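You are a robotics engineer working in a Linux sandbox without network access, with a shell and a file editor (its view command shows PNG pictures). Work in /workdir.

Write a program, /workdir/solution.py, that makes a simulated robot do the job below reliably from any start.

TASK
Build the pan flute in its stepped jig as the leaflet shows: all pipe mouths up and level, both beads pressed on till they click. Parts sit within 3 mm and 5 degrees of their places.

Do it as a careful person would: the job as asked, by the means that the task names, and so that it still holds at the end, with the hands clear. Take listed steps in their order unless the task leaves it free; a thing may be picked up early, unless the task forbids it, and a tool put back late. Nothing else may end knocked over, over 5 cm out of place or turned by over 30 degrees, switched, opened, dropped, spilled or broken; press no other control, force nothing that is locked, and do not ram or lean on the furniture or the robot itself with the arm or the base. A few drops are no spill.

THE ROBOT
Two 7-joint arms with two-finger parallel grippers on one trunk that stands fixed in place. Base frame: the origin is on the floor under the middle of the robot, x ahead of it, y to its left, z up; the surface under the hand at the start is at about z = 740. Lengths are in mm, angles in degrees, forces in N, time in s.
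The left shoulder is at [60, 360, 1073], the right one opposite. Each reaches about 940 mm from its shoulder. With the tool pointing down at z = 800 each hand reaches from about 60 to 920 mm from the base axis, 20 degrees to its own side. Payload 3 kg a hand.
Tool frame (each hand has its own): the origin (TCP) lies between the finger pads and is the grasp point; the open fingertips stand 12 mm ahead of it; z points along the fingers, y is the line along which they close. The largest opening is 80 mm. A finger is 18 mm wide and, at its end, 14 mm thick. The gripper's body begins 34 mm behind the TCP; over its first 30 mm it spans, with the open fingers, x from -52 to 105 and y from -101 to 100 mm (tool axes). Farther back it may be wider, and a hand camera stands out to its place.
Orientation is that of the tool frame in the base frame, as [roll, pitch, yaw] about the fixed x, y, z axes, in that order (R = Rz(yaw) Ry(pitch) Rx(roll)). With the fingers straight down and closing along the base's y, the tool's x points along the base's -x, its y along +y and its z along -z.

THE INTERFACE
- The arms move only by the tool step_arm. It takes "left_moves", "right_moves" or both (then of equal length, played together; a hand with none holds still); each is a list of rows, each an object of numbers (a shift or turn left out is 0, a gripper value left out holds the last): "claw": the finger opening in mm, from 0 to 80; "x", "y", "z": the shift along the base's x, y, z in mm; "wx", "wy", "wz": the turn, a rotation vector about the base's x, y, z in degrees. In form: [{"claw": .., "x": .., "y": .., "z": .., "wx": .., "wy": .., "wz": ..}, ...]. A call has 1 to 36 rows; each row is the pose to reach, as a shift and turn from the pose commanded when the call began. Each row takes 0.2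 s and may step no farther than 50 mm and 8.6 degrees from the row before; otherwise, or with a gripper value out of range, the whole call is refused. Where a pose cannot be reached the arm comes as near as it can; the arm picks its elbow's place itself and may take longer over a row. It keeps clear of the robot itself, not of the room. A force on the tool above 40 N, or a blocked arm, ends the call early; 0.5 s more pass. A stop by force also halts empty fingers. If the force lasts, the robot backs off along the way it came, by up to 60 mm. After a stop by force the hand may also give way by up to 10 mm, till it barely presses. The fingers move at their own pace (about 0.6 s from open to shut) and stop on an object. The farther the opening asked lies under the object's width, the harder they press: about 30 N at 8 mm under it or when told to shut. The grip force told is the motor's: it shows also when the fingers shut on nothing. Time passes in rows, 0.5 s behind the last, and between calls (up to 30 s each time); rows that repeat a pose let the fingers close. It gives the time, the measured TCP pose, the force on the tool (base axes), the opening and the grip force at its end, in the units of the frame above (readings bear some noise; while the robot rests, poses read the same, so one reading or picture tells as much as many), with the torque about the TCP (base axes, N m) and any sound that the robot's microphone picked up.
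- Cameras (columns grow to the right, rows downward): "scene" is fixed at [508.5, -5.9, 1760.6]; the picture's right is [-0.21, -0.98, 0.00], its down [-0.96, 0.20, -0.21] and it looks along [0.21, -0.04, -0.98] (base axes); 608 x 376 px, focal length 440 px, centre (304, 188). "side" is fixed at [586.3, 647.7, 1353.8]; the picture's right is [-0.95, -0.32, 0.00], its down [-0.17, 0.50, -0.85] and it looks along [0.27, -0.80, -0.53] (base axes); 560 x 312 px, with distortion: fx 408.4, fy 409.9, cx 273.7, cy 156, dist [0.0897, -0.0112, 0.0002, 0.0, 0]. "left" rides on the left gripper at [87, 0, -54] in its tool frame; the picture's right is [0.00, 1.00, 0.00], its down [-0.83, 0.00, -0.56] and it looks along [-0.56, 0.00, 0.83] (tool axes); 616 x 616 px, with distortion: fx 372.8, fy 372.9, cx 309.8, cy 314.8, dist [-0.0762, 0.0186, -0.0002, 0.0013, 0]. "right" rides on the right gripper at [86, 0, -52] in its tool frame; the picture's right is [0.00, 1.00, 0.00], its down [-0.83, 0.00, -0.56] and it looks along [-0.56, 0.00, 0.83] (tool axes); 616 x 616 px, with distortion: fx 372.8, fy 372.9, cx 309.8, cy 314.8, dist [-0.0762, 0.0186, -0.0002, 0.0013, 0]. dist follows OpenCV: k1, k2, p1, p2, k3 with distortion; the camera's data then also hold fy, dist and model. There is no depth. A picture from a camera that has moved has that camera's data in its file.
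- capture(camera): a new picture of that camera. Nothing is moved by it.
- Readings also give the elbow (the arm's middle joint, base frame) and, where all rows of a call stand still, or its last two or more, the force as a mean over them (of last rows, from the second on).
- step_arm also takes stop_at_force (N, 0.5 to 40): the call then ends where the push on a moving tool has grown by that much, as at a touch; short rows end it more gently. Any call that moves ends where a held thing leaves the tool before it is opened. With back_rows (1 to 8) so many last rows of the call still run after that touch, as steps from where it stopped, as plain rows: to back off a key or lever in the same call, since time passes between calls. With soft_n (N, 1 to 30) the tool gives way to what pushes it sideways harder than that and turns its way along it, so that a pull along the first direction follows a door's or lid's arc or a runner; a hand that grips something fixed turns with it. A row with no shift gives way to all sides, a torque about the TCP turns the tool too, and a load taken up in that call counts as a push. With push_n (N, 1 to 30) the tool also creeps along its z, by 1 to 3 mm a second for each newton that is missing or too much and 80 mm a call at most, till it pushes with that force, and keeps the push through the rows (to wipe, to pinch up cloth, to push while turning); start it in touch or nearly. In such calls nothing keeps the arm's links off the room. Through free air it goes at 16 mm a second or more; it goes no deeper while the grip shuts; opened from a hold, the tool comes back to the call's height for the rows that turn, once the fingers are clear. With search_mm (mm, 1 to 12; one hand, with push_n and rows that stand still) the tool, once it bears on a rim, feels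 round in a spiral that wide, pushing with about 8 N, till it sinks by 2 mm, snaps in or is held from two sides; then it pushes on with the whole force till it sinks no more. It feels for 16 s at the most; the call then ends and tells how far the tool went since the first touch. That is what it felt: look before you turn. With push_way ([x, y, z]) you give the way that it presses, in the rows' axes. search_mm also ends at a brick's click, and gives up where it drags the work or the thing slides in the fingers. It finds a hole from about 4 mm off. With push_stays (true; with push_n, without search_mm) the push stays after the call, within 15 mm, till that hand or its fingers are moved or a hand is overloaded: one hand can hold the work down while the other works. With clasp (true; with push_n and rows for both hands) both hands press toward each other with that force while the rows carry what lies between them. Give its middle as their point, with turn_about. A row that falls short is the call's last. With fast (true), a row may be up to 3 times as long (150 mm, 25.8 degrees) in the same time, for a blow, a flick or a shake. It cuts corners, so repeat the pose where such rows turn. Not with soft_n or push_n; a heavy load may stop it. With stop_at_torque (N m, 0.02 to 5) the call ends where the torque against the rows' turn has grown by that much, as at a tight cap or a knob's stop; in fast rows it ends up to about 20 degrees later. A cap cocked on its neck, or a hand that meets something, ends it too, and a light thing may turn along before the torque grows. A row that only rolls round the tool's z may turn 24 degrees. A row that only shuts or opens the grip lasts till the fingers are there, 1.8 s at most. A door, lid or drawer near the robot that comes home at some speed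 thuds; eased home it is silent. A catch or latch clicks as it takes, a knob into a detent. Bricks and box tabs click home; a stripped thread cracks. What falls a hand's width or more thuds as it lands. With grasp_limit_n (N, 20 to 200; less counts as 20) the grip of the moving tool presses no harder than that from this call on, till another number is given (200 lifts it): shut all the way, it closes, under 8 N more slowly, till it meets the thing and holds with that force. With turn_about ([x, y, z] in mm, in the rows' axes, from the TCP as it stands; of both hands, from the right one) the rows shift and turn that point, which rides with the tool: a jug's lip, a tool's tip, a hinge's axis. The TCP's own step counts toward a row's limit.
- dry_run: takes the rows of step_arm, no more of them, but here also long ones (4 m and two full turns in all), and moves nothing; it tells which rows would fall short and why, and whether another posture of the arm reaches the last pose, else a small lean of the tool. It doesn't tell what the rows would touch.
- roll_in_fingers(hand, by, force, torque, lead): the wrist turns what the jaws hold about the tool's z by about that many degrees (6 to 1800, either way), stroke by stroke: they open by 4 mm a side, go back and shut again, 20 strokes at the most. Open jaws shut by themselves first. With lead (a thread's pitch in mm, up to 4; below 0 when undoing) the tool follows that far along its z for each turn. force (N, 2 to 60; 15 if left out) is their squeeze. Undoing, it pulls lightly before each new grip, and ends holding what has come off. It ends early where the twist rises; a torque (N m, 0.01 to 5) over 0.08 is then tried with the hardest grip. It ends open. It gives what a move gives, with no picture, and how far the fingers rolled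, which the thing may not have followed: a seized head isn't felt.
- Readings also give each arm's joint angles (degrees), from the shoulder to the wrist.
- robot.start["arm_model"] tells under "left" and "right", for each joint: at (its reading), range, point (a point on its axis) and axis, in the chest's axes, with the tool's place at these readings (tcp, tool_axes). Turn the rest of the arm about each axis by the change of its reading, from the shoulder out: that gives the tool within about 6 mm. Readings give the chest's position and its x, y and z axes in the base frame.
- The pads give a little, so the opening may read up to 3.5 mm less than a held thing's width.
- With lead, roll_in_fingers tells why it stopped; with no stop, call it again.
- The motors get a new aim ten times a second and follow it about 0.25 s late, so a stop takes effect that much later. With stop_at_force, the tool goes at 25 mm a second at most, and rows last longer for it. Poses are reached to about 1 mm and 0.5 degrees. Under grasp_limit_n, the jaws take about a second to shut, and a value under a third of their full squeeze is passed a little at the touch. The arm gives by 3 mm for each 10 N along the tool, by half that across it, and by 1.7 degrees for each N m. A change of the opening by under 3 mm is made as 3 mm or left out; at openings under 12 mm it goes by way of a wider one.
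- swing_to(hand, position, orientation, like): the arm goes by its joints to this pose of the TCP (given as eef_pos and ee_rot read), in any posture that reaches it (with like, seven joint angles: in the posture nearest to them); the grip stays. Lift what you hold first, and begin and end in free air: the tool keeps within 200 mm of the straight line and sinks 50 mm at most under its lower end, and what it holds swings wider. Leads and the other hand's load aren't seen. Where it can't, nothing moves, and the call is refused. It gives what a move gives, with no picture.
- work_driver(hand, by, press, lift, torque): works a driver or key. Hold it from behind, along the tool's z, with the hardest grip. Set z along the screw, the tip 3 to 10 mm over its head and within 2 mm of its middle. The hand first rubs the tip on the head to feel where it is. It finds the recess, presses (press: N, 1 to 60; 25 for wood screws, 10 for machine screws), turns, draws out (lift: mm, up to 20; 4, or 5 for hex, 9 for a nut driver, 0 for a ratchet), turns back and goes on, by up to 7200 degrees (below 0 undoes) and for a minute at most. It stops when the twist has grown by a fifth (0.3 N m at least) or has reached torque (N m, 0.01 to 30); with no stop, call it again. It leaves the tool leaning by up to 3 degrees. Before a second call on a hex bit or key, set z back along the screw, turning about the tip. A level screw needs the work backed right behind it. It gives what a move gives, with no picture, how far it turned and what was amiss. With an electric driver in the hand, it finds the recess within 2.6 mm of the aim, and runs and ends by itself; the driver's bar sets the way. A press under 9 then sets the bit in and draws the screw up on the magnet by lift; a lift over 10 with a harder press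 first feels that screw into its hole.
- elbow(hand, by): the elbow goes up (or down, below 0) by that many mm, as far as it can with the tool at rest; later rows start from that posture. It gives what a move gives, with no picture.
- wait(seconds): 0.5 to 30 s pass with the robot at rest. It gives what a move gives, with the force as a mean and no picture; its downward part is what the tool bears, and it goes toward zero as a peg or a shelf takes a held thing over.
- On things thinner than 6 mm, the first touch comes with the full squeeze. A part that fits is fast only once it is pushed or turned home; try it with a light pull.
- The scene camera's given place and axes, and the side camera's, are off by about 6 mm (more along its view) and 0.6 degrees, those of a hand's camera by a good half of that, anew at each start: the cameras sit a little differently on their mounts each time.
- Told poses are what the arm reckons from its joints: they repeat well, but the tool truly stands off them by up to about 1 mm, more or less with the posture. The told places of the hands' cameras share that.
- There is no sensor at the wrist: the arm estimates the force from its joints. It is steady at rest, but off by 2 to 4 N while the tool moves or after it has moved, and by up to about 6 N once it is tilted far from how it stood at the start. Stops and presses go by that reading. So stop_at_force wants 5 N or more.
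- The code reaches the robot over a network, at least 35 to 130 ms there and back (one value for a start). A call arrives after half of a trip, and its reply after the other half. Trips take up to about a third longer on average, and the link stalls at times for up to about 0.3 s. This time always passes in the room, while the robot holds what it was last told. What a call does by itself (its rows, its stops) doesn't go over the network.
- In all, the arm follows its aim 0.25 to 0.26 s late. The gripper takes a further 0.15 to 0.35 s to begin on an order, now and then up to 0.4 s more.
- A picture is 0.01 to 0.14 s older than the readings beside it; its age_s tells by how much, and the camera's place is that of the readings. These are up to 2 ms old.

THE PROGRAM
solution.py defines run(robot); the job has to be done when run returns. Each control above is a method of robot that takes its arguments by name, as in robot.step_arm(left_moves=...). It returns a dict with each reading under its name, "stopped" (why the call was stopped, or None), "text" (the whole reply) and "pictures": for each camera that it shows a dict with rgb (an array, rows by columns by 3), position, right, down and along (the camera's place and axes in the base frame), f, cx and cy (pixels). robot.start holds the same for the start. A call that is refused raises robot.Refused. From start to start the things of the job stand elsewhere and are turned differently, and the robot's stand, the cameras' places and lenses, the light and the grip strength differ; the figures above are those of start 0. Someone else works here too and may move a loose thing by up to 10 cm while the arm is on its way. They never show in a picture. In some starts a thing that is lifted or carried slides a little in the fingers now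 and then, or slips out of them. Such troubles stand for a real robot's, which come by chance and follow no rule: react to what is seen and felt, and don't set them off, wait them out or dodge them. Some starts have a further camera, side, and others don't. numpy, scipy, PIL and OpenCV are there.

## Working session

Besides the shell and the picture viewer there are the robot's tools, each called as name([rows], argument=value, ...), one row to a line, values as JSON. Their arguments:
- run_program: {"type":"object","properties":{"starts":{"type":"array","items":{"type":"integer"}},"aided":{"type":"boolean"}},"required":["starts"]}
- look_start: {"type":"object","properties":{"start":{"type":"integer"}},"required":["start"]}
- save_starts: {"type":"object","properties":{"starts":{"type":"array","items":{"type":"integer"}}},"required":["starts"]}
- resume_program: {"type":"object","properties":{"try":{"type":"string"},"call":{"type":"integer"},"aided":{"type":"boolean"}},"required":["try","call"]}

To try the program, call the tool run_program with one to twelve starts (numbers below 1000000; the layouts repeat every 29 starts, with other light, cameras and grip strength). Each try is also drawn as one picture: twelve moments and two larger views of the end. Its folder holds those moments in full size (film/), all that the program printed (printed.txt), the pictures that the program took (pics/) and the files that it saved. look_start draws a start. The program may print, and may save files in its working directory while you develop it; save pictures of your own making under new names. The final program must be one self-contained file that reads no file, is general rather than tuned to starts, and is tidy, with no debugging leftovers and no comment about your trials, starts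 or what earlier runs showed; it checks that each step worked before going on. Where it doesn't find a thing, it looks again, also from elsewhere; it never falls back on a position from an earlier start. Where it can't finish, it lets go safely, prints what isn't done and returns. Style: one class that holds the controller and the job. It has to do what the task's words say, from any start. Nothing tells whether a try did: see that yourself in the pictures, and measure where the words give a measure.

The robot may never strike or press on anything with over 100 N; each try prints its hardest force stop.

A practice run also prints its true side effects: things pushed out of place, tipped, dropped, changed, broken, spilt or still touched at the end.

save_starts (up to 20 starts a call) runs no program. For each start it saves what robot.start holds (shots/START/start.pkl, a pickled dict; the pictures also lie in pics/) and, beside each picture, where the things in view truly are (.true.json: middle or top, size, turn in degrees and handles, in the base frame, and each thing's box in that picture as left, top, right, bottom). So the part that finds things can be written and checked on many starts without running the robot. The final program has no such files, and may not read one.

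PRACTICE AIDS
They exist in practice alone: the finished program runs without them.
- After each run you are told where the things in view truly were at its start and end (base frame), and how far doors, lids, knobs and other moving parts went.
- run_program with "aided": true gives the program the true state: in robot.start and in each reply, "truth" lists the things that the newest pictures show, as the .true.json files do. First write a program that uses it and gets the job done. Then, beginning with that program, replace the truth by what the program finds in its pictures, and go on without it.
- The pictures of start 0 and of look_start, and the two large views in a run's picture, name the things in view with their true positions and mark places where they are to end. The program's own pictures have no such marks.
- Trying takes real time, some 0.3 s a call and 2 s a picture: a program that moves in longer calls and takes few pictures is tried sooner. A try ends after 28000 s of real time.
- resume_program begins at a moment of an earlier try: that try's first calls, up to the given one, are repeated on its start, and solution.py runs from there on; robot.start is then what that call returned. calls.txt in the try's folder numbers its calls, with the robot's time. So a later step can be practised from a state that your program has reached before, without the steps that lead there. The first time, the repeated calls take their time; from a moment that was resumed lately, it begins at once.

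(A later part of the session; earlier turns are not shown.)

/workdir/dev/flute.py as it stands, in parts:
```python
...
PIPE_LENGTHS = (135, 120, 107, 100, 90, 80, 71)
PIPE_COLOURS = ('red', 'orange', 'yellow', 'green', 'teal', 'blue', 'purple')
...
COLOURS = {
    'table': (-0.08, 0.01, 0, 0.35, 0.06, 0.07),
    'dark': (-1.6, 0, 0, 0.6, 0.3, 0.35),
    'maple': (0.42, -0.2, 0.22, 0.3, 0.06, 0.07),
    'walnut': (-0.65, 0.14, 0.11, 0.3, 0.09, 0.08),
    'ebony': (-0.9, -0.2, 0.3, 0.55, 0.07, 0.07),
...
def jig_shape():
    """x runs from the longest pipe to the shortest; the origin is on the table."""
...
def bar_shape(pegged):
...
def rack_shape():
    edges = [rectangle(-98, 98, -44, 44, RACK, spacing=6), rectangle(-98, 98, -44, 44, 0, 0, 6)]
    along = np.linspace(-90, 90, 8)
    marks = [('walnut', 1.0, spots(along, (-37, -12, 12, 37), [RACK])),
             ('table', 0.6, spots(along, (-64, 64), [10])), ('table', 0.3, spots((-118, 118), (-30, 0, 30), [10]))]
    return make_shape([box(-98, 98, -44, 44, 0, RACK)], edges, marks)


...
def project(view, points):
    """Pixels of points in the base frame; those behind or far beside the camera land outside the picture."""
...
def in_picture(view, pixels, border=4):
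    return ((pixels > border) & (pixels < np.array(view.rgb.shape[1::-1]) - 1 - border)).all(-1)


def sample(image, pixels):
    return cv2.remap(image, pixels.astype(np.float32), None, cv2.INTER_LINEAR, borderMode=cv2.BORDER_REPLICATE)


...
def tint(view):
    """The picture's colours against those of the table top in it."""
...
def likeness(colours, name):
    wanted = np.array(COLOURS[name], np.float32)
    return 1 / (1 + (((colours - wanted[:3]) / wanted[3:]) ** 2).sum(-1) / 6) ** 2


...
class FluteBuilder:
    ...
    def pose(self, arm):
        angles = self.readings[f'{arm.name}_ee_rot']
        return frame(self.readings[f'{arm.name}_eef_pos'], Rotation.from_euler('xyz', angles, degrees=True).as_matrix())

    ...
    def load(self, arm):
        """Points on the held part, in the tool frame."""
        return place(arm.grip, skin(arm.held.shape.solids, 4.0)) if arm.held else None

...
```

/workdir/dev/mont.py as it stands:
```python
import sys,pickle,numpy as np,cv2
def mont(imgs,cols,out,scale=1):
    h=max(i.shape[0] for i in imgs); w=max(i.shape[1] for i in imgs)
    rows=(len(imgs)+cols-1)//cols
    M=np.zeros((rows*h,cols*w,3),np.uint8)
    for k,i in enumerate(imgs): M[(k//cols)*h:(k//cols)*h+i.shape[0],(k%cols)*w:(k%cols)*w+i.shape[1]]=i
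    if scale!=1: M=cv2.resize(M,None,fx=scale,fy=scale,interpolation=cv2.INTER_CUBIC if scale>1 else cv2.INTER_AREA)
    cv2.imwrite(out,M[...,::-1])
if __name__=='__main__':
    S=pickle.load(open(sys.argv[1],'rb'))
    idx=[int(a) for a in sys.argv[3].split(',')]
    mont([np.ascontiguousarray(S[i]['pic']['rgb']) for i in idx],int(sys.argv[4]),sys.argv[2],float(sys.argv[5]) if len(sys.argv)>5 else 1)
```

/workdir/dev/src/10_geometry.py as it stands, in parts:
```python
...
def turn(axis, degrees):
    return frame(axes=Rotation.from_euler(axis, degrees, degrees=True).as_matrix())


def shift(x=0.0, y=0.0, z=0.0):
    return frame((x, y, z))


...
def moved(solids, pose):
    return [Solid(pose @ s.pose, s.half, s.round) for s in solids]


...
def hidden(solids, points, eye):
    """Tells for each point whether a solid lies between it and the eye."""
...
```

```bash
cd /workdir; sed -n 351,700p dev/src/70_job.py
```

```text
        """The push that takes a bead from the start to the end, or None."""
        way, solids = unit((end - start) * (1, 1, 0)), self.solids(bead, arm.held)
        behind = start - (RUN_UP + (17.5 if arm.held else 21)) * way
        if gap_to(solids, np.linspace(behind, end, 12)[np.r_[0, 6:12]]) < 10 or not self.on_table(np.array([end + 20 * way])):
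            return None
        return self.plan_push([arm], bead, behind, TABLE + 2, (RUN_UP + (end - start) @ way) * way)

    def plan_raking(self, arm, bead):
        """The stops on a short way along which this arm can push the bead to where it is easy to take."""
        start, best, bound = middle(bead), [], HARD + 12
        ways = [place(turn('z', heading(self.jig.pose) + angle), (2 * STROKE, 0, 0)) for angle in range(0, 360, 15)]
        paths, visited = [[start]], start[None]
        for path in paths:
            toll = 1.5 * len(path)
            for end in path[-1] + np.array(ways) if toll < bound else ():
                if np.linalg.norm(visited - end, axis=1).min() > 14 and self.plan_stroke(arm, bead, path[-1], end):
                    paths.append(path + [end])
                    visited = np.r_[visited, [end]]
                    cost = toll + self.effort(bead, frame(end - start) @ bead.pose, bound=min(bound - toll, HARD - 2))
                    if cost < bound:
                        best, bound = paths[-1][1:], cost
        return best

    def on_table(self, points):
        cells = np.clip(np.rint((points[:, :2] - self.ground[0, 0, :2]) / CELL).astype(int), 0, len(self.bare) - 1)
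        return self.bare[cells[:, 0], cells[:, 1]].all()

    def onward_cost(self, part, pose, bound):
        """The cost of the step that would follow if the part rested at this pose."""
        if lean(pose) < 30 and part.kind == 'bead':
            return self.effort(part, pose, bound=bound)
        if lean(pose) > 30 and part.kind == 'bar':
            plan = self.plan_topple(part, pose)
        else:
            goals = [self.seat_of(part)] + [upright(frame(middle(part, pose)))] * int(lean(pose) > 30)
            plan = self.plan(part, part.exact_holds, goals, part.entry, pose, bound)
        return plan.cost if plan else np.inf

    def free_places(self, part, stand):
        """Poses in which the part can rest so on bare table, and from which it is easy to go on."""
        free = self.bare & (distance_to(self.solids(part), self.ground + 8 * UP) > 0)
        room = cv2.distanceTransform(free.astype(np.uint8), cv2.DIST_L2, 5) * CELL
        reach = np.min([np.linalg.norm((self.ground - arm.points[0])[..., :2], axis=-1) for arm in self.arms], 0)
        handy = -np.linalg.norm(self.ground - self.jig.pose[:3, 3], axis=-1) / 10 - np.maximum(abs(reach - 540) - 130, 0) / 3
        yaws = heading(self.jig.pose) + np.arange(0, 360, 30 if part.kind == 'bar' or lean(stand) > 1 else 360)
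        scores = []
        for yaw in yaws:
            cells = np.rint(place(turn('z', yaw) @ stand, skin(part.shape.solids, 20.0))[:, :2] / CELL).astype(int)
            least = np.min([np.roll(room, -cell, (0, 1)) for cell in np.unique(cells, axis=0)], 0)
            scores.append(np.where(least > 24, np.minimum(least, 70) + handy, -np.inf))
        scores, places, bound = np.array(scores), [], np.inf
        while np.isfinite(scores.max()) and len(places) < (20 if bound < np.inf else 60):
            k, i, j = np.unravel_index(scores.argmax(), scores.shape)
            scores[k, np.linalg.norm(self.ground - self.ground[i, j], axis=-1) < 60] = -np.inf
            pose = frame(self.ground[i, j]) @ turn('z', yaws[k]) @ stand
            places.append((self.onward_cost(part, pose, bound), pose))
            bound = min(bound, places[-1][0] + 2)
        return np.array([pose for cost, pose in places if cost < bound])

    # ------------------------------------------------------------ handling

    def pick(self, part, plan):
        arm, width, planned = plan.arm, plan.hold.width, part.pose
        self.use(arm)
        part.misses.append(planned @ plan.approach)
        self.travel(arm, shift(z=HOVER) @ planned @ plan.approach, width + SPARE)
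        if not self.confirm(part, self.look(arm)) or offset(part, part.pose, planned)[0] > 4:
            part.misses.pop()
            raise RuntimeError(f'the {part.name} is not where it was')
        part.lost = True
        self.descend(arm, part.pose @ plan.approach)
        self.confirm(part, self.look(arm), (1, 0.7, 0.4))
        self.set_gap(arm, 0)
        if not -4 < self.gap(arm) - width < 2.5:
            part.lost = True
            self.set_gap(arm, max(self.gap(arm), width) + SPARE)
            raise RuntimeError(f'the fingers missed the {part.name}')
        part.misses.pop()
        grip = plan.roll @ inverse(self.pose(arm)) @ part.pose
        arm.anchor = arm.grip = shift(y=-(grip @ plan.approach @ inverse(plan.roll))[1, 3]) @ grip
        arm.held, arm.width, arm.origin, part.lost = part, width, part.pose, False
        self.rise(arm, HOVER)
        self.look(arm)

    def release(self, arm):
        """Lets go, lifts the hand and gives a view from there."""
        arm.held = None
        self.set_gap(arm, arm.width + SPARE)
        self.rise(arm, HOVER)
        return self.look(arm)

    def set_down(self, arm, places):
        """Lowers the held part at one of the places till it touches the table, and lets go."""
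        part = arm.held
        tools = (np.reshape(places, (-1, 1, 4, 4)) @ part.turns @ inverse(arm.grip)).reshape(-1, 4, 4)
        _, best = cheapest(arm, shift(z=3) @ tools, slant(tools) + staleness(tools, part.misses), arm.width + SPARE,
                           self.solids(part), [40 * UP])
        if best is None:
            raise RuntimeError(f'there is no place to set the {part.name} down')
        part.misses.append(tools[best])
        goal = tools[best] @ arm.grip
        self.travel(arm, shift(z=40) @ tools[best])
        with suppress(RuntimeError):
            self.look(arm)
        self.glide(arm, shift(z=20) @ goal @ inverse(arm.grip), 10)
        if not self.rise(arm, -45, 2.5, stop_at_force=6):
            raise RuntimeError('there is no table under the hand')
        part.misses.pop()
        part.pose = goal
        view = self.release(arm)
        part.lost = lean(goal) > 1 or not self.confirm(part, view, (2.5, 0.7, 0.4))

    def move_aside(self, part):
        """Moves the part to a free place, as nearly upright as the hands can. Tells whether they can at all."""
        if not self.plan(part, part.holds, grounded(part, part.pose), 0):
            return False
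        for stand in part.stands[:1 + (lean(part.pose) > 20)]:
            places = self.free_places(part, stand)
            plan = len(places) and self.plan(part, part.holds, places, 40)
            if plan:
                self.pick(part, plan)
                self.set_down(plan.arm, places)
                return True
        return False

    def push(self, plan):
        arm = plan.arm
        self.use(arm)
        self.travel(arm, shift(z=HOVER - 20) @ plan.tool, None if arm.held else 0)
        self.descend(arm, plan.tool)
        self.glide(arm, frame(plan.way) @ plan.tool, 5, stop_at_force=10)
        self.glide(arm, frame(-4 * unit(plan.way)) @ arm.aim)
        self.rise(arm, HOVER - 20)

    def topple(self, part):
        """Pushes over a bar that lies on its side. Tells whether it could."""
        plan = part.kind == 'bar' and lean(part.pose) > 50 and self.plan_topple(part, part.pose)
        if plan:
            part.lost = True
            self.push(plan)
        return bool(plan)

    def nudge(self, arm, bead, toward):
        """Pushes a bead by one short stroke and looks where it went. Tells whether this arm can do that."""
        step = (toward - middle(bead)) * (1, 1, 0)
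        step *= min(1, STROKE / np.linalg.norm(step))
        plan = self.plan_stroke(arm, bead, middle(bead), middle(bead) + step)
        if plan:
            self.push(plan)
            bead.pose, bead.lost, point = frame(step) @ bead.pose, True, middle(bead) + step
            if not (self.spot(bead, [self.look(arm)], point, 12, 2.0)
                    or self.spot(bead, self.view_of(arm, point, 280, 0, -10, bead), point, 24, 2.0)):
                self.seek(bead)
        return bool(plan)

    def rake(self, arm, bead):
        """Pushes a bead toward where it is easy to take. Tells whether this arm has moved it."""
        stops, strokes, plans = [], 0, 0
        while strokes < 40 and plans < 4 and (stops or self.effort(bead, bead.pose) > HARD - 2):
            if not stops:
                stops, plans = self.plan_raking(arm, bead), plans + 1
            if not stops:
                break
            distances = np.linalg.norm((np.array(stops) - middle(bead))[:, :2], axis=1)
            if distances[0] < (4 if len(stops) == 1 else 9) or distances.argmin() > 0:
                stops.pop(0)
            elif self.nudge(arm, bead, stops[0]):
                strokes += 1
            else:
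                stops = []
        return strokes > 0

    def press_home(self, arm, bead, clicks):
        """Pushes down on a bead, harder step by step, till there has been a click."""
        for force in (18, 24, 30):
            if self.clicks == clicks:
                self.play(arm, [arm.aim] * 4, push_n=force, push_way=[0, 0, -1])
        bead.clicked = self.clicks > clicks

    def seat(self, arm):
        """Carries the held part to the jig, lowers it into its place and lets go."""
        part, solids, clicks = arm.held, self.solids(arm.held), self.clicks
        tools = self.seat_of(part) @ part.turns @ inverse(arm.grip)
        _, best = cheapest(arm, shift(z=1) @ tools, slant(tools), arm.width + SPARE - 1, solids, [part.entry * UP])
        if best is None:
            raise RuntimeError(f'the hand cannot seat the {part.name} with this grip')
        beside = np.array([frame(y * self.jig.pose[:3, 1] + (part.entry + 6) * UP) @ tools[best] for y in (-32, 32, 0)])
        self.travel(arm, beside[cheapest(arm, beside, np.array([0, 0, 5.0]), arm.width, solids)[1] or 0])
        views = []
        for attempt in range(3):
            for height in (part.entry + 4, part.entry - 3):
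                views = views[:1] + [self.look(arm)]
                self.sight_jig(arm, views)
                goal = self.seat_of(part) @ part.turns[best] @ inverse(arm.grip)
                self.glide(arm, shift(z=height) @ goal, 10)
            self.glide(arm, shift(z=-4) @ goal, 4, stop_at_force=16)
            self.look(arm)
            if attempt and not self.seated(part):
                self.play(arm, [arm.aim] * 3, push_n=14, search_mm=4, push_way=[0, 0, -1])
                self.look(arm)
            if self.seated(part):
                break
            self.glide(arm, shift(z=part.entry + 4) @ goal, 10)
        else:
            raise RuntimeError(f'the {part.name} does not go into its place')
        if part.kind == 'bead':
            self.press_home(arm, part, clicks)
        self.check_seat(arm, part, self.release(arm))
        part.clicked = self.clicks > clicks

    def check_seat(self, arm, part, view):
        part.pose = self.seat_of(part)
        self.sight_jig(arm, [view])
        part.pose = self.seat_of(part)
        part.lost = not (self.confirm(part, view, (1.2, 1.2, 1.0)) and self.seated(part))

    def press(self, bead):
        """Presses a bead that sits on its peg with the shut fingertips."""
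        top, clicks = place(self.seat_of(bead), (0, 0, BEAD)), self.clicks
        plan = self.plan_push(self.hands(), bead, top, top[2] + 10, -10 * UP)
        if not plan:
            raise RuntimeError(f'no hand can press the {bead.name}')
        self.use(plan.arm)
        self.travel(plan.arm, shift(z=HOVER - 20) @ plan.tool, 0)
        self.descend(plan.arm, plan.tool)
        self.rise(plan.arm, -20, 2.5, stop_at_force=10)
        self.press_home(plan.arm, bead, clicks)
        home = self.pose(plan.arm)[2, 3] < plan.tool[2, 3] - 9.5
        self.rise(plan.arm, HOVER)
        bead.clicked = self.clicks > clicks or home
        self.check_seat(plan.arm, bead, self.look(plan.arm))

    # ------------------------------------------------------------ the job

    def attempt(self, step, *arguments):
        """Runs a step and tells whether it went well. If not, notes why and lifts the hands clear."""
        try:
            step(*arguments)
            return True
        except (RuntimeError, self.robot.Refused) as trouble:
            self.trouble = trouble
        for arm in self.arms:
            with suppress(RuntimeError, self.robot.Refused):
                if self.pose(arm)[2, 3] < TABLE + 200:
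                    self.rise(arm, max(HOVER, arm.held.entry + 10) if arm.held else HOVER)
        return False

    def free_bead(self, bead):
        """Moves a bead beforehand if the flute would be in the way of taking it, or notes that it is shut in."""
        late = self.effort(bead, bead.pose)
        if not (late > EASY and self.effort(bead, bead.pose, built=False) < late - 2 and self.move_aside(bead)):
            bead.shut_in = late > HARD

    def empty_hand(self, arm):
        """Sets the held part down on a free place, or else where it came from."""
        part = arm.held
        for places in [self.free_places(part, stand) for stand in part.stands] + [arm.origin]:
            if arm.held and len(places):
                self.attempt(self.set_down, arm, places)
        if arm.held:
            raise self.trouble

    def advance(self, part):
        """Takes the next step toward having the part in its place."""
        if self.hands()[0].held:
            self.empty_hand(self.hands()[0])
        elif part.lost:
            self.seek(part)
        elif not self.seated(part):
            self.fetch(part)
        elif part.kind == 'bead' and not part.clicked:
            self.press(part)
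        else:
            part.pose, part.done = self.seat_of(part), True

    def fetch(self, part):
        """Seats the part, or else brings it into a better position. On its way a pipe rakes out beads that are shut in."""
        shut_in = [bead for bead in self.parts if part.kind == 'pipe' and bead.shut_in and not bead.lost]
        high_holds = [hold for hold in part.holds if hold.pose[2, 3] > 2 * part.shape.middle[2] - 4]
        plan = (shut_in and self.plan(part, high_holds, self.seat_of(part), part.entry)
                or self.plan(part, part.exact_holds, self.seat_of(part), part.entry))
        if plan:
            self.pick(part, plan)
            for bead in shut_in:
                self.rake(plan.arm, bead)
                bead.shut_in = self.effort(bead, bead.pose) > HARD
            self.seat(plan.arm)
        elif not (self.topple(part) or self.move_aside(part)
                  or part.kind == 'bead' and any(self.rake(arm, part) for arm in self.hands())):
            part.lost = True
            raise RuntimeError(f'no hand can take the {part.name} from where it lies')

    def install(self, part):
        troubles = 0
        for _ in range(20):
            if not part.done and troubles < 6:
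                troubles += not self.attempt(self.advance, part)
        return part.done

    def build(self):
        if not any(self.attempt(self.survey, rank) for rank in (0, 0, 1, 2)):
            return
        for part in self.parts:
            if part.lost:
                self.attempt(self.seek, part)
        for part in self.parts:
            if part.kind == 'bead' and not part.lost:
                self.attempt(self.free_bead, part)
        first, second = self.parts[-2:]
        if all(map(self.install, self.parts[:-2])):
            if not (first.lost or second.lost) and (first.pose - second.pose)[:3, 3] @ self.jig.pose[:3, 0] > 0:
                first.seat, second.seat = second.seat, first.seat
            self.install(first)
            self.install(second)

    def finish(self):
        """Leaves the hands empty and clear, and tells what is not done."""
        for arm in self.hands():
            if arm.held:
                self.attempt(self.empty_hand, arm)
            self.attempt(self.park, arm)
        undone = [part.name for part in self.parts if not part.done]
        print(f"Not in place: {', '.join(undone)} ({self.trouble})." if undone else 'The pan flute is built.')


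def run(robot):
    builder = FluteBuilder(robot)
    builder.build()
    builder.finish()
```

```bash
cd /workdir; cat dev/hook.py dev/ck.py dev/lv.py dev/show.py dev/lg.sh dev/ed.py; cat dev/exp.py
```

```text
"""Development logging, wrapped round the clean program."""
import numpy as np; np.set_printoptions(suppress=True)
import pickle, time, os, functools, traceback, numpy as np, cv2
def install(G):
    B=G['FluteBuilder']; LOG=[]; t0=time.time(); VIEWS=[]; G['VIEWS']=VIEWS
    f=open('log.txt','a')
    def log(*a):
        print(f'[{time.time()-t0:5.0f}]',*a,file=f,flush=True)
    G['log']=log
    tw=lambda T:np.array2string(G['to_twist'](T),precision=2,suppress_small=True,max_line_width=200)
    G['tw']=tw
    play=B.play
    def play2(self,arm,poses,claw=None,**o):
        try: r=play(self,arm,poses,claw,**o)
        except RuntimeError as ex:
            R=self.readings; h=arm.name; log(f'  play! {h[0]} n={len(poses)} t={R["clock"]} at',self.pose(arm)[:3,3].round(1),'F',R[h+'_wrist_force'],'gap',R[h+'_finger_gap'],{k:v for k,v in R.items() if not k.startswith(('left','right','chest')) and k not in('text','pictures','clock','truth')}); raise
        R=self.readings; h=arm.name; p=self.pose(arm); g=poses[-1]
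        e=np.r_[p[:3,3]-g[:3,3],G['to_twist'](p@G['inverse'](g))[3:]]
        txt=R['text'].split('clock')[0].strip().replace('\n',' ')
        extra={k:v for k,v in R.items() if not k.startswith(('left','right','chest')) and k not in('text','stopped','pictures','clock','truth')}
        log(f'  play {h[0]} n={len(poses)} claw={claw} {o or ""} t={R["clock"]} at',p[:3,3].round(1),'err',e.round(1),'F',R[h+'_wrist_force'],'gap',R[h+'_finger_gap'],R[h+'_finger_force'],'q',np.round(R[h+'_joint angles']).astype(int),txt[:300],extra or '')
        return r
    B.play=play2
    look=B.look; inspect=B.inspect
    def note(self,arm,v):
        if hasattr(v,'id'): return
        v.id=len(VIEWS)
        VIEWS.append(dict(rgb=v.rgb.astype(np.uint8),told=v.told,pose=v.pose,focal=v.focal,centre=v.centre,dist=v.dist,arm=arm.name,tool=self.pose(arm),gap=self.gap(arm),held=arm.held and arm.held.name,grip=arm.grip,truth=getattr(self.robot,'truth',None),
            things={t.name:t.pose for t in [self.jig,self.rack]+self.parts}))
        log(f'  look #{v.id}')
    def look2(self,arm):
        v=look(self,arm); note(self,arm,v); return v
    def inspect2(self,arm,v):
        note(self,arm,v); return inspect(self,arm,v)
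    B.look=look2; B.inspect=inspect2
    fit=G['fit']; QUIET=[]; spot=B.spot
    def spot2(self,thing,views,*a):
        QUIET.append(1)
        try: r=spot(self,thing,views,*a)
        finally: QUIET.pop()
        if r: G['fit'](views,thing.shape,thing.pose,np.full(6,.01),self.solids(thing)); log('    lean',round(G['lean'](thing.pose)))
        return r
    B.spot=spot2
    def fit2(views,shape,guess,spread,others=(),pivot=np.eye(4)):
        t=time.time(); r=fit(views,shape,guess,spread,others,pivot)
        name=getattr(shape,'name','whole')
        if QUIET: return r
        log(f'    fit {name} {[getattr(v,"id","s") for v in views]} sup {r.support:.2f} n {r.count} at',r.pose[:3,3].round(1),round(G['heading'](r.pose),1),'d',tw(G['inverse'](guess@pivot)@r.pose@pivot),f'{time.time()-t:.1f}s')
        for v in views:
            if hasattr(v,'id') and r.count:
                e=G['edge_evidence'](v,shape,r.pose,pivot,list(others),np.zeros(6))
                if e is not None: VIEWS[v.id].setdefault('fits',[]).append((name,r.pose,r.support,e.pixels.astype(np.float32),(e.strength*(abs(e.offset)<1.2)).max(1)>.15))
        return r
    G['fit']=fit2
    def show(a):
        if isinstance(a,list) and len(a)>8 and hasattr(a[0],'rolls'): return f'{len(a)}holds'
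        if hasattr(a,'name'): return a.name
        if isinstance(a,np.ndarray): return str((a[:3,3] if a.shape==(4,4) else a).round(1)) if a.size<=16 else '[..]'
        if isinstance(a,(list,tuple)): return '['+','.join(show(x) for x in a[:8])+']'
        if hasattr(a,'id'): return f'#{a.id}'
        return str(a)[:60]
    skip=('play','look','pose','gap','solids','glide','rise','set_gap','__init__','load','seat_of','seated','hands','on_table','plan_stroke','plan_push','effort','onward_cost','attempt','use','descend','advance','possible')
    for n,m in list(vars(B).items()):
        if callable(m) and n not in skip and not isinstance(m,staticmethod):
            def w(self,*a,_m=m,_n=n,**k):
                if _n=='plan' and len(a)>4: return _m(self,*a,**k)
                log(_n,*[show(x) for x in a]); t=time.time()
                try: r=_m(self,*a,**k)
                except RuntimeError as e: log(_n,'RAISED',e); raise
                if r is not None: log(_n,'->',show(r),f'{time.time()-t:.1f}s')
                return r
            setattr(B,n,w)
    import types
    class Counting:
        def __init__(s,r,start,n): s.r=r; s.start=start; s.n=n; s.Refused=r.Refused
        def __getattr__(s,k):
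            m=getattr(s.r,k)
            def call(*a,**kw):
                s.n+=1; r=m(*a,**kw); s.truth=r.get('truth') if isinstance(r,dict) else None
                if k=='capture' and r.get('truth'): log('    TRUE',*[f"{t['name'][-4:]}{t['size'][2]:.0f}:{t['centre']}/{t.get('tilt')}".replace('.0','').replace(' ','') for t in r['truth'] if 'bead' in t['name'] or ('flute' in t['name'] and t.get('tilt'))])
                return r
            return call
    TK=('pose','done','lost','seat','misses','shut_in','clicked'); AK=('jig','mount','calibrated','parked','aim','grip','anchor','width','origin')
    def save(b,tag):
        st=dict(start=b.robot.start,n=b.robot.n,tag=tag,clock=b.readings['clock'],things=[{k:getattr(t,k) for k in TK if hasattr(t,k)} for t in [b.jig,b.rack]+b.parts],
                own={k:getattr(b,k) for k in ('ground','bare','clicks')},
                leaflets=[l.pose for l in b.leaflets],arms=[dict({k:getattr(a,k) for k in AK if hasattr(a,k)},held=a.held and a.held.name) for a in b.arms],readings={k:v for k,v in b.readings.items() if k!='pictures'})
        st['start']={k:v for k,v in st['start'].items()}
        st['start']['pictures']={k:dict(v,rgb=np.zeros((8,8,3),np.uint8)) for k,v in st['start']['pictures'].items()}
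        pickle.dump(st,open(f'ck_{b.robot.n:03d}.pkl','wb')); log('CHECKPOINT',b.robot.n,tag)
    for n in ('advance','seat','free_bead'):
        def w(self,*a,_m=getattr(B,n),_n=n):
            save(self,_n+' '+show(a[0])); return _m(self,*a)
        setattr(B,n,w)
    attempt=B.attempt
    def attempt2(self,step,*a):
        def st(*a):
            try: step(*a)
            except Exception as e:
                print(f'TROUBLE t={self.readings["clock"]:.0f} n={self.robot.n}',*[show(x) for x in a[:1]],':',e); log('TROUBLE',e); raise
        return attempt(self,st,*a)
    B.attempt=attempt2
    for n in ('seek','move_aside','topple','rake','press','empty_hand'):
        def w(self,*a,_m=getattr(B,n),_n=n):
            t=self.readings['clock']; r=_m(self,*a)
            if r is not False: print(f'{_n} t={t:.0f}..{self.readings["clock"]:.0f}',*[show(x) for x in a])
            return r
        setattr(B,n,w)
    def restore(robot,st):
        b=B(Counting(robot,st['start'],st['n'])); b.readings=st['readings']; b.unseen=[]; vars(b).update(st['own'])
        for t,d in zip([b.jig,b.rack]+b.parts,st['things']): vars(t).update(d)
        for p in st['leaflets']:
            l=G['make_fixture']('leaflet',G['leaflet_shape'](),[0]); l.pose=p; l.lost=False; b.leaflets.append(l)
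        for a,d in zip(b.arms,st['arms']): vars(a).update(d); a.held=next((p for p in b.parts if p.name==d['held']),None)
        b.survey=lambda rank:None; b.tag=st['tag']
        if not b.tag.startswith('free_bead'): b.free_bead=lambda bead:None
        return b
    G['restore']=restore
    def run(robot):
        if robot.start['clock']>1: b=restore(robot,pickle.load(open('/workdir/runs/'+open('/workdir/dev/resume.txt').read().strip(),'rb')))
        else: b=B(Counting(robot,robot.start,0)); b.tag=''
        for t in [b.jig,b.rack]+b.parts: t.shape.name=t.name
        try:
            if os.path.exists('/workdir/dev/exp.py'): exec(open('/workdir/dev/exp.py').read(),G); G['experiment'](b)
            else:
                if b.tag.startswith('seat'): b.attempt(b.seat,b.hands()[0])
                b.build(); b.finish()
        except Exception as e: print('CRASH',repr(e)); log(traceback.format_exc())
        for a in b.arms: log('mount',a.name,tw(a.mount))
        print('real',round(time.time()-t0),'clock',b.readings['clock'],'clicks',b.clicks,'leaflets',len(b.leaflets))
        pickle.dump(dict(views=VIEWS,mount={a.name:a.mount for a in b.arms},jig=b.jig.pose),open('views.pkl','wb'))
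    return run
import sys,glob,pickle,types; sys.path.insert(0,'/workdir/dev')
import numpy as np; np.set_printoptions(suppress=True,precision=1,linewidth=200)
import flute; from flute import *
def ck(path):
    st=pickle.load(open('/workdir/runs/'+path,'rb'))
    b=FluteBuilder(types.SimpleNamespace(start=st['start'],Refused=KeyError)); b.readings=st['readings']; b.unseen=[]; vars(b).update(st['own'])
    for t,d in zip([b.jig,b.rack]+b.parts,st['things']): vars(t).update(d)
    for p in st['leaflets']:
        l=make_fixture('leaflet',leaflet_shape(),[0]); l.pose=p; l.lost=False; b.leaflets.append(l)
    for a,d in zip(b.arms,st['arms']): vars(a).update(d); a.held=next((p for p in b.parts if p.name==d['held']),None)
    return b
import sys,glob;sys.path.insert(0,'/workdir/dev')
from flute import *; from tl import *
import t_reach
def P(c,a,z=740): return shift(c[0],c[1],z)@turn('z',a)
def load(run,idx=None):
    D=pickle.load(open(f'/workdir/runs/{run}/views.pkl','rb')); V=[]
    for k,d in enumerate(D['views']):
        if idx is not None and k not in idx: continue
        A=d['pose'][:3,:3]
        v=make_view(dict(rgb=d['rgb'],position=d['pose'][:3,3],right=A[:,0],down=A[:,1],along=A[:,2],f=d['focal'][0],fy=d['focal'][1],cx=d['centre'][0],cy=d['centre'][1],dist=d['dist']))
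        v.told=d['told']; v.pose=v.told@D['mount'][d['arm']]; v.d=d; v.id=k; v.tool=d['tool']
        v.solids=moved([Solid(s.pose,s.half+1,s.round) for s in hand_solids(d['gap'])[:7]],d['tool']); V.append(v)
    return D,V
def true(s):
    th,pipes,rack,jig,leaf=t_reach.layout(s%29)
    g=lambda n:[P(t['centre'],t['yaw']) for t in th if n in t['name']]
    T={'jig':jig,'rack':rack,'pegged bar':g('pegged')[0],'upper bar':g('upper')[0],'first bead':g('bead')[0],'second bead':g('bead')[1]}
    for L,c in zip(PIPE_LENGTHS,PIPE_COLOURS): T[c+' pipe']=pipes[L]
    return T,leaf
def things():
    return [make_fixture('jig',jig_shape(),range(0,360,3)),make_fixture('rack',rack_shape(),range(0,180,3))]+make_parts()
import sys,pickle,numpy as np,cv2
sys.path.insert(0,'/workdir/dev')
from mont import mont
def draw(v,k,sc=1,fits=True):
    im=cv2.resize(v['rgb'],None,fx=sc,fy=sc,interpolation=cv2.INTER_CUBIC) if sc!=1 else v['rgb'].copy()
    last={}
    for f in v.get('fits',[]): last[f[0]]=f
    for name,pose,sup,px,ok in (last.values() if fits else []):
        for p,g in zip(px,ok): cv2.circle(im,tuple(int(a) for a in ((p+.5)*sc-.5)*16),11,(0,255,0) if g else (255,0,0),-1,cv2.LINE_AA,4)
    cv2.putText(im,f"#{k} {v['arm'][0]}",(5,22),0,.7,(0,255,255),2)
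    return im
if __name__=='__main__':
    D=pickle.load(open(f'/workdir/runs/{sys.argv[1]}/views.pkl','rb'))['views']
    idx=[]
    for a in sys.argv[2].split(','):
        idx+= list(range(int(a.split('-')[0]),min(int(a.split('-')[1])+1,len(D)))) if '-' in a else [int(a)]
    sc=float(sys.argv[4]) if len(sys.argv)>4 else 1
    mont([draw(D[i],i,max(sc,1),len(sys.argv)<6) for i in idx],int(sys.argv[3]),'/workdir/v/m.png',min(sc,1))
# lg.sh RUN pattern [n] [width] : log from the pattern on
sed -n "/$2/,\$p" /workdir/runs/$1/log.txt | grep -v "^\[ *[0-9]*\] \(confirm\|inspect\|sight_jig\|use\|above_seat\|CHECKPOINT\|view_of\|release\|check_seat\)" | grep -v "${5:-zzzz}" | sed -E 's/q \[[^]]*\]//; s/^\[ *[0-9]+\] //; s/namespace.*//; s/ +/ /g; s/claw=None //; s/stop_at_force/saf/' | cut -c1-${4:-200} | head -${3:-40}
def sub(p,a,b,n=1):
    p=P(p); s=open(p).read(); assert a in s,(p,a); open(p,'w').write(s.replace(a,b) if n==0 else s.replace(a,b,n))
def between(p,a,b,new):
    p=P(p); s=open(p).read(); i=s.index(a); j=s.index(b,i) if b else len(s); open(p,'w').write(s[:i]+new+s[j:])
def P(p):
    import glob
    return glob.glob(f'/workdir/dev/src/{p}_*.py')[0] if p.isdigit() else p
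def experiment(b):
    rng=np.random.default_rng(int(abs(b.readings['left_eef_pos'][0])*10))
    b.attempt(b.survey,0); b.install(b.parts[0])
    def drop(part):
        plan=b.plan(part,part.exact_holds,b.seat_of(part),part.entry)
        if not plan: return
        b.pick(part,plan); arm=plan.arm
        tools=b.seat_of(part)@part.turns@inverse(arm.grip)
        _,k=cheapest(arm,shift(z=1)@tools,slant(tools),arm.width+8,b.solids(part),[part.entry*UP])
        goal=shift(z=part.entry+8)@tools[k or 0]; f=rng.uniform(.15,1.)
        goal[:2,3]=f*goal[:2,3]+(1-f)*arm.aim[:2,3]+rng.uniform(-35,35,2)
        b.travel(arm,goal); arm.held=None; part.lost=True; b.set_gap(arm,40); b.rise(arm,40)
        for yaw in (-50,50): b.view_of(arm,upright(part.pose)[:3,3]+30*UP,340,yaw,-20,b.jig)
    for part in b.parts[1:8]+b.parts[9:]+[b.parts[8]]: b.attempt(drop,part)
    arm=b.hands()[0]; c=b.jig.pose[:3,3]
    for point,d,yaws in ((c,480,(-60,60,150,-150,0)),(b.rack.pose[:3,3],340,(-50,50,140)),(c,340,(-50,50,140))):
        for yaw in yaws: b.attempt(b.view_of,arm,point+30*UP,d,yaw,-20,b.jig)
```

```bash
cd /workdir; mv dev/exp.py dev/exp_drop.py; cat > /tmp/a.py <<'E'
import pickle,glob
for r in sorted(glob.glob('/workdir/runs/021_*')):
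    D=pickle.load(open(r+'/views.pkl','rb'))['views']
    print(r,len(D), sorted(glob.glob(r+'/ck_*'))[-1][-10:])
    T={}
    for v in D[-11:]:
        for t in v['truth'] or []: T[(t['name'],t['size'][2], tuple(round(c/8) for c in t['centre']) if 'bead' in t['name'] else 0)]=t
    for k,t in sorted(T.items()):
        if 'pipe' in t['name'] or 'bead' in t['name'] or 'bar' in t['name']: print('   ',t['name'],t['size'],t['centre'],t['yaw'],t.get('tilt'))
print(D[-1]['truth'][3])
E
python /tmp/a.py
```

```text
/workdir/runs/021_start201 164 ck_296.pklTraceback (most recent call last):
  File "/tmp/a.py", line 7, in <module>
    for t in v['truth'] or []: T[(t['name'],t['size'][2], tuple(round(c/8) for c in t['centre']) if 'bead' in t['name'] else 0)]=t
                                            ~^^^^^^^^
KeyError: 'size'
```

```bash
cd /workdir; cat > /tmp/a.py <<'E'
import pickle,glob
for r in sorted(glob.glob('/workdir/runs/021_*')):
    D=pickle.load(open(r+'/views.pkl','rb'))['views']
    print(r,len(D), sorted(glob.glob(r+'/ck_*'))[-1][-10:])
    T={}
    for v in D[-11:]:
        for t in v['truth'] or []:
            if 'size' in t: T[(t['name'],t['size'][2], tuple(round(c/8) for c in t['centre']) if 'bead' in t['name'] else 0)]=t
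    for k,t in sorted(T.items()):
        if 'pipe' in t['name'] or 'bead' in t['name'] or 'bar' in t['name']: print('   ',t['name'][-14:],t['size'][2],t['centre'],t['yaw'],t.get('tilt'))
print(D[-1]['truth'][3])
E
python /tmp/a.py
```

```text
/workdir/runs/021_start201 164 ck_296.pkl
    flute pipe 71.0 [759.0, -48.0, 776.0] -110.0 0
    flute pipe 80.0 [855.0, -114.0, 748.0] -25.0 90
    flute pipe 90.0 [739.0, -207.0, 760.0] 177.0 90
    flute pipe 100.0 [706.0, -50.0, 748.0] 112.0 90
    flute pipe 107.0 [660.0, -191.0, 748.0] -171.0 90
    flute pipe 120.0 [681.0, -182.0, 756.0] -15.0 82
    flute pipe 135.0 [636.0, -187.0, 748.0] 179.0 90
    locking bead 17.0 [710.0, -101.0, 749.0] 1.0 0
    locking bead 17.0 [852.0, -161.0, 749.0] 82.0 0
    gged flute bar 54.0 [613.0, -216.0, 767.0] 89.0 0
    pper flute bar 14.0 [688.0, -254.0, 753.0] 77.0 170
/workdir/runs/021_start205 62 ck_031.pkl
    flute pipe 71.0 [732.0, 8.0, 748.0] -90.0 90
    flute pipe 80.0 [467.0, -742.0, 13.0] 23.0 90
    flute pipe 90.0 [735.0, 48.0, 790.0] -91.0 0
    flute pipe 100.0 [660.0, 92.0, 795.0] -90.0 0
    flute pipe 107.0 [600.0, -3.0, 748.0] -104.0 90
    flute pipe 120.0 [523.0, -584.0, 13.0] -71.0 90
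    flute pipe 135.0 [785.0, 47.0, 813.0] -92.0 0
    locking bead 17.0 [168.0, -80.0, 55.0] 68.0 90
    locking bead 17.0 [726.0, -28.0, 761.0] 52.0 90
    gged flute bar 54.0 [764.0, -135.0, 859.0] -90.0 0
    pper flute bar 14.0 [900.0, -204.0, 747.0] 95.0 0
/workdir/runs/021_start209 67 ck_031.pkl
    flute pipe 71.0 [885.0, 118.0, 748.0] 1.0 90
    flute pipe 80.0 [675.0, 77.0, 780.0] -84.0 0
    flute pipe 90.0 [735.0, 148.0, 790.0] -90.0 0
    flute pipe 100.0 [660.0, 192.0, 795.0] -84.0 0
    flute pipe 107.0 [740.0, 13.0, 806.0] -100.0 0
    flute pipe 120.0 [282.0, 187.0, 13.0] 62.0 90
    flute pipe 135.0 [763.0, 107.0, 808.0] -90.0 0
    locking bead 17.0 [72.0, -82.0, 14.0] -48.0 90
    locking bead 17.0 [652.0, 30.0, 749.0] -101.0 0
    gged flute bar 54.0 [765.0, -35.0, 859.0] -90.0 0
    pper flute bar 14.0 [702.0, -240.0, 747.0] 119.0 180
/workdir/runs/021_start210 61 ck_031.pkl
    flute pipe 71.0 [742.0, 90.0, 780.0] 180.0 0
    flute pipe 80.0 [698.0, 115.0, 785.0] 180.0 0
    flute pipe 90.0 [698.0, 65.0, 790.0] 180.0 0
    flute pipe 100.0 [720.0, 109.0, 826.0] 161.0 0
    flute pipe 107.0 [616.0, -83.0, 748.0] -180.0 90
    flute pipe 120.0 [513.0, 178.0, 748.0] -107.0 90
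    flute pipe 135.0 [672.0, -73.0, 748.0] -148.0 90
    locking bead 17.0 [379.0, 193.0, 750.0] 55.0 129
    locking bead 17.0 [657.0, -91.0, 749.0] -168.0 0
    gged flute bar 54.0 [515.0, 35.0, 859.0] 0.0 0
    pper flute bar 14.0 [476.0, -45.0, 747.0] -169.0 0
/workdir/runs/021_start216 69 ck_031.pkl
    flute pipe 71.0 [770.0, 43.0, 784.0] 176.0 90
    flute pipe 80.0 [712.0, -85.0, 748.0] -162.0 90
    flute pipe 90.0 [663.0, -152.0, 748.0] 80.0 90
    flute pipe 100.0 [788.0, 16.0, 748.0] -88.0 90
    flute pipe 107.0 [810.0, 92.0, 798.0] -90.0 0
    flute pipe 120.0 [923.0, 26.0, 748.0] -40.0 90
    flute pipe 135.0 [849.0, 10.0, 808.0] -60.0 0
    locking bead 17.0 [696.0, -306.0, 749.0] 127.0 0
    locking bead 17.0 [734.0, -30.0, 749.0] 43.0 0
    gged flute bar 54.0 [814.0, -135.0, 859.0] 90.0 0
    pper flute bar 14.0 [937.0, -212.0, 747.0] 61.0 0
/workdir/runs/021_start223 70 ck_042.pkl
    flute pipe 71.0 [648.0, 130.0, 757.0] 110.0 105
    flute pipe 80.0 [683.0, 91.0, 756.0] -23.0 77
    flute pipe 90.0 [654.0, -115.0, 748.0] -86.0 90
    flute pipe 100.0 [673.0, 141.0, 748.0] 55.0 90
    flute pipe 107.0 [657.0, -40.0, 748.0] 22.0 90
    flute pipe 120.0 [710.0, 33.0, 748.0] -1.0 90
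    flute pipe 135.0 [849.0, 37.0, 748.0] -166.0 90
    locking bead 17.0 [625.0, -11.0, 749.0] 123.0 0
    locking bead 17.0 [657.0, 117.0, 749.0] 40.0 0
    gged flute bar 54.0 [766.0, 15.0, 859.0] 90.0 0
    pper flute bar 14.0 [603.0, -90.0, 759.0] 139.0 172
{'name': 'flute pipe', 'centre': [710.0, 33.0, 748.0], 'size': [16.0, 16.0, 120.0], 'yaw': -1.0, 'tilt': 90, 'foot_top_z': [738.0, 758.0]}
```

```bash
cd /workdir; python dev/show.py 021_start223 59-67 3 0.8 nofits
```

```text
(no output)
```

View /workdir/v/m.png

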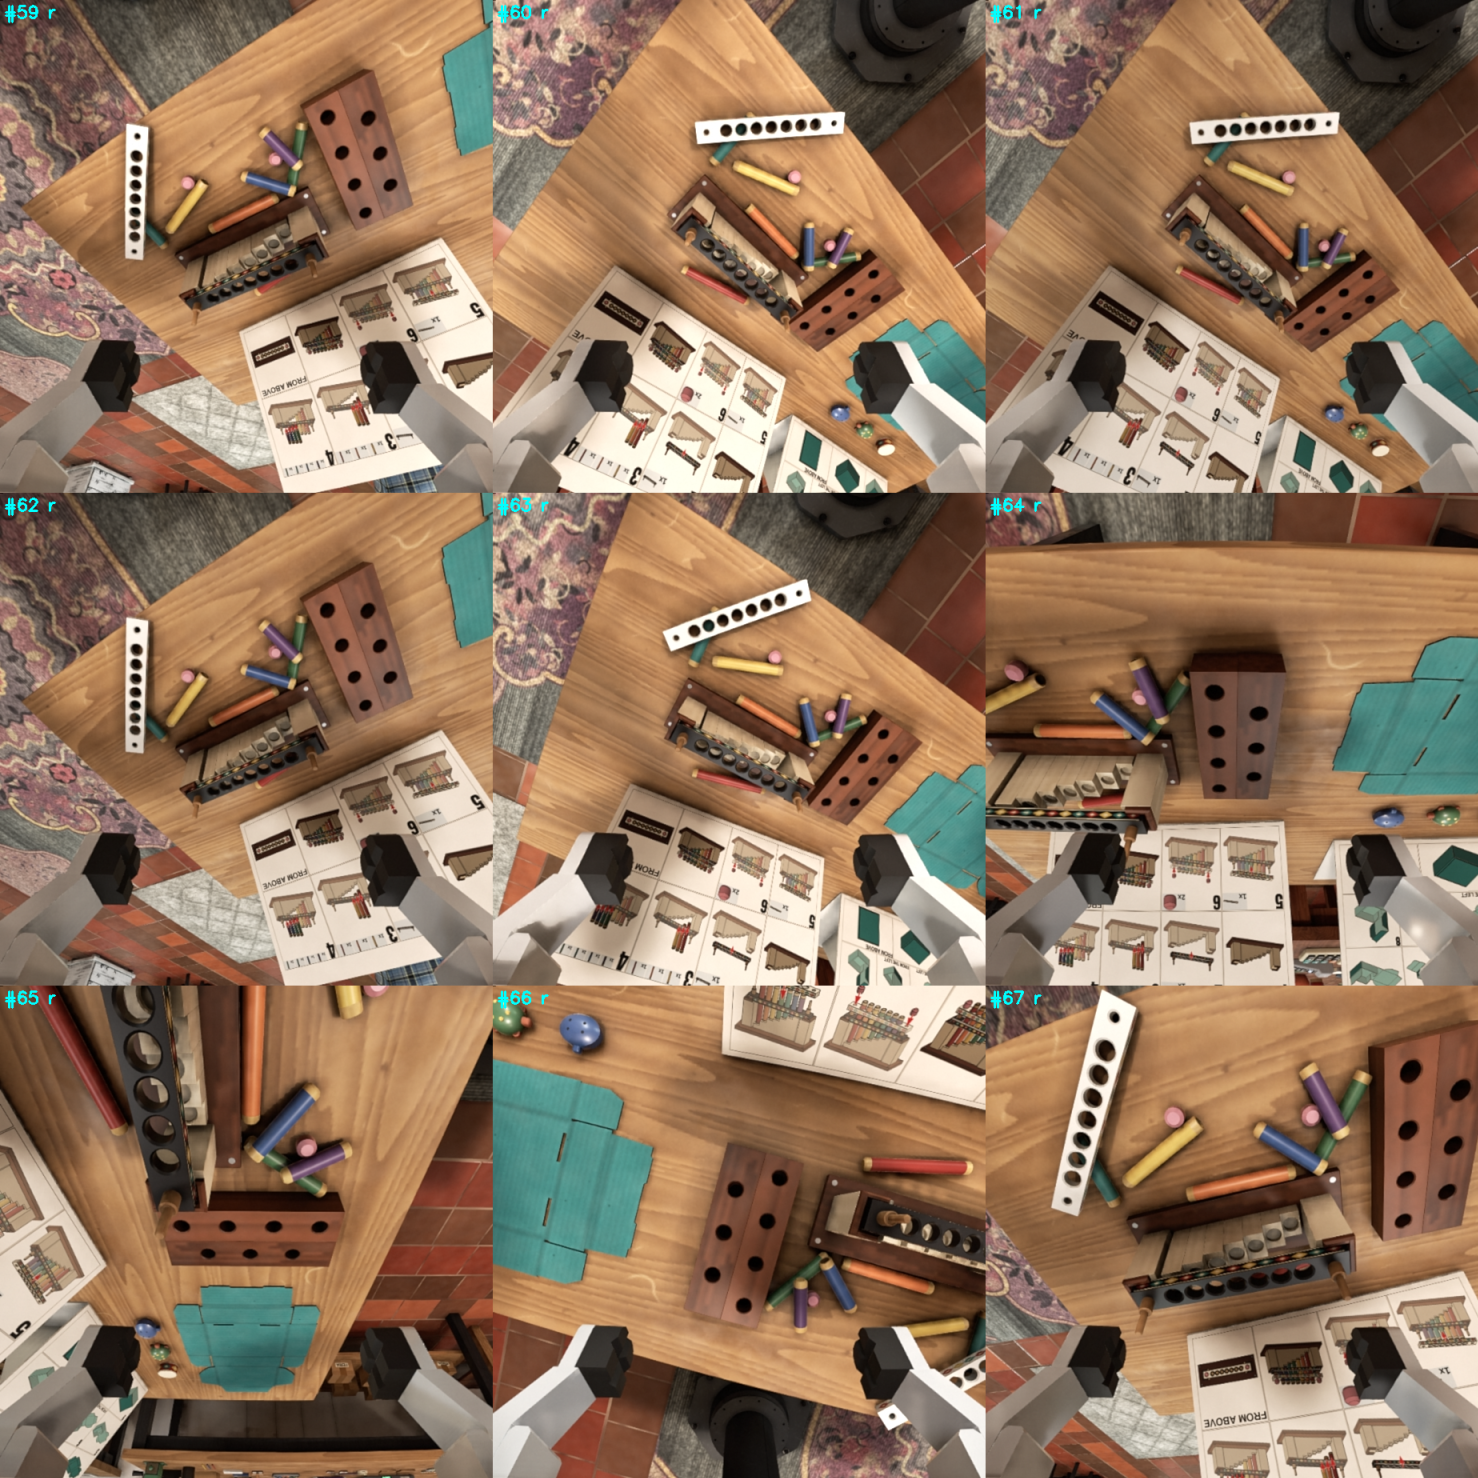

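```bash
cd /workdir; cat > dev/t_lie.py <<'E'
from lv import *
np.set_printoptions(suppress=True,precision=2,linewidth=200)
rows={c:[] for c in PIPE_COLOURS}; CASES=[]
for r in sorted(glob.glob('/workdir/runs/021_*')):
    run=r.split('/')[-1]; n=len(pickle.load(open(r+'/views.pkl','rb'))['views'])
    D,V=load(run,range(n-11,n))
    T={}
    for v in V:
        for t in v.d['truth'] or []:
            if 'pipe' in t['name']: T[t['size'][2]]=t
    jig=moved(jig_shape().solids,D['jig'])+moved(rack_shape().solids,V[0].d['things']['rack'])+moved(bar_shape(True).solids,D['jig']@shift(z=92))
    for L,t in T.items():
        col=PIPE_COLOURS[PIPE_LENGTHS.index(L)]; c=np.array(t['centre'])
        if c[2]<700: continue
        best=None
        for yaw in range(0,360,3) if t['tilt'] else [0]:
            ax=(turn('z',yaw)@turn('y',t['tilt']))[:3,2]; pts=c+np.linspace(-L/2+14,L/2-14,9)[:,None]*ax
            S=[]
            for v in V:
                px=project(v,pts); ok=in_picture(v,px)&~hidden(jig+v.solids,pts,v.pose[:3,3])
                if ok.sum()>3: S.append(sample(tint(v),px[None])[0][ok])
            if not S: continue
            sc=np.mean(np.concatenate([np.hypot(*(s[:,1:]-np.array(COLOURS[col][1:3])).T) for s in S]))
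            if best is None or sc<best[0]: best=(sc,yaw,S)
        if best:
            A=np.concatenate(best[2]); print(run[-3:],col,t['tilt'],best[1],'med',np.median(A,0),'p10',np.percentile(A,10,0),'p90',np.percentile(A,90,0),'model',np.array(COLOURS[col][:3]),'like %.2f'%likeness(A,col).mean())
            CASES.append((run,col,c,t['tilt'],best[1]))
            if t['tilt']: rows[col].append(A)
pickle.dump(CASES,open('/workdir/dev/cases.pkl','wb')); pickle.dump(rows,open('/workdir/dev/lie_cols.pkl','wb'))
E
cd dev; python t_lie.py | sort -k2,2 -s
```

```text
Traceback (most recent call last):
  File "/workdir/dev/t_lie.py", line 1, in <module>
    from lv import *
  File "/workdir/dev/lv.py", line 3, in <module>
    import t_reach
  File "/workdir/dev/t_reach.py", line 4, in <module>
    found=pickle.load(open('dev/found.pkl','rb'))
                      ~~~~^^^^^^^^^^^^^^^^^^^^^^
FileNotFoundError: [Errno 2] No such file or directory: 'dev/found.pkl'
```

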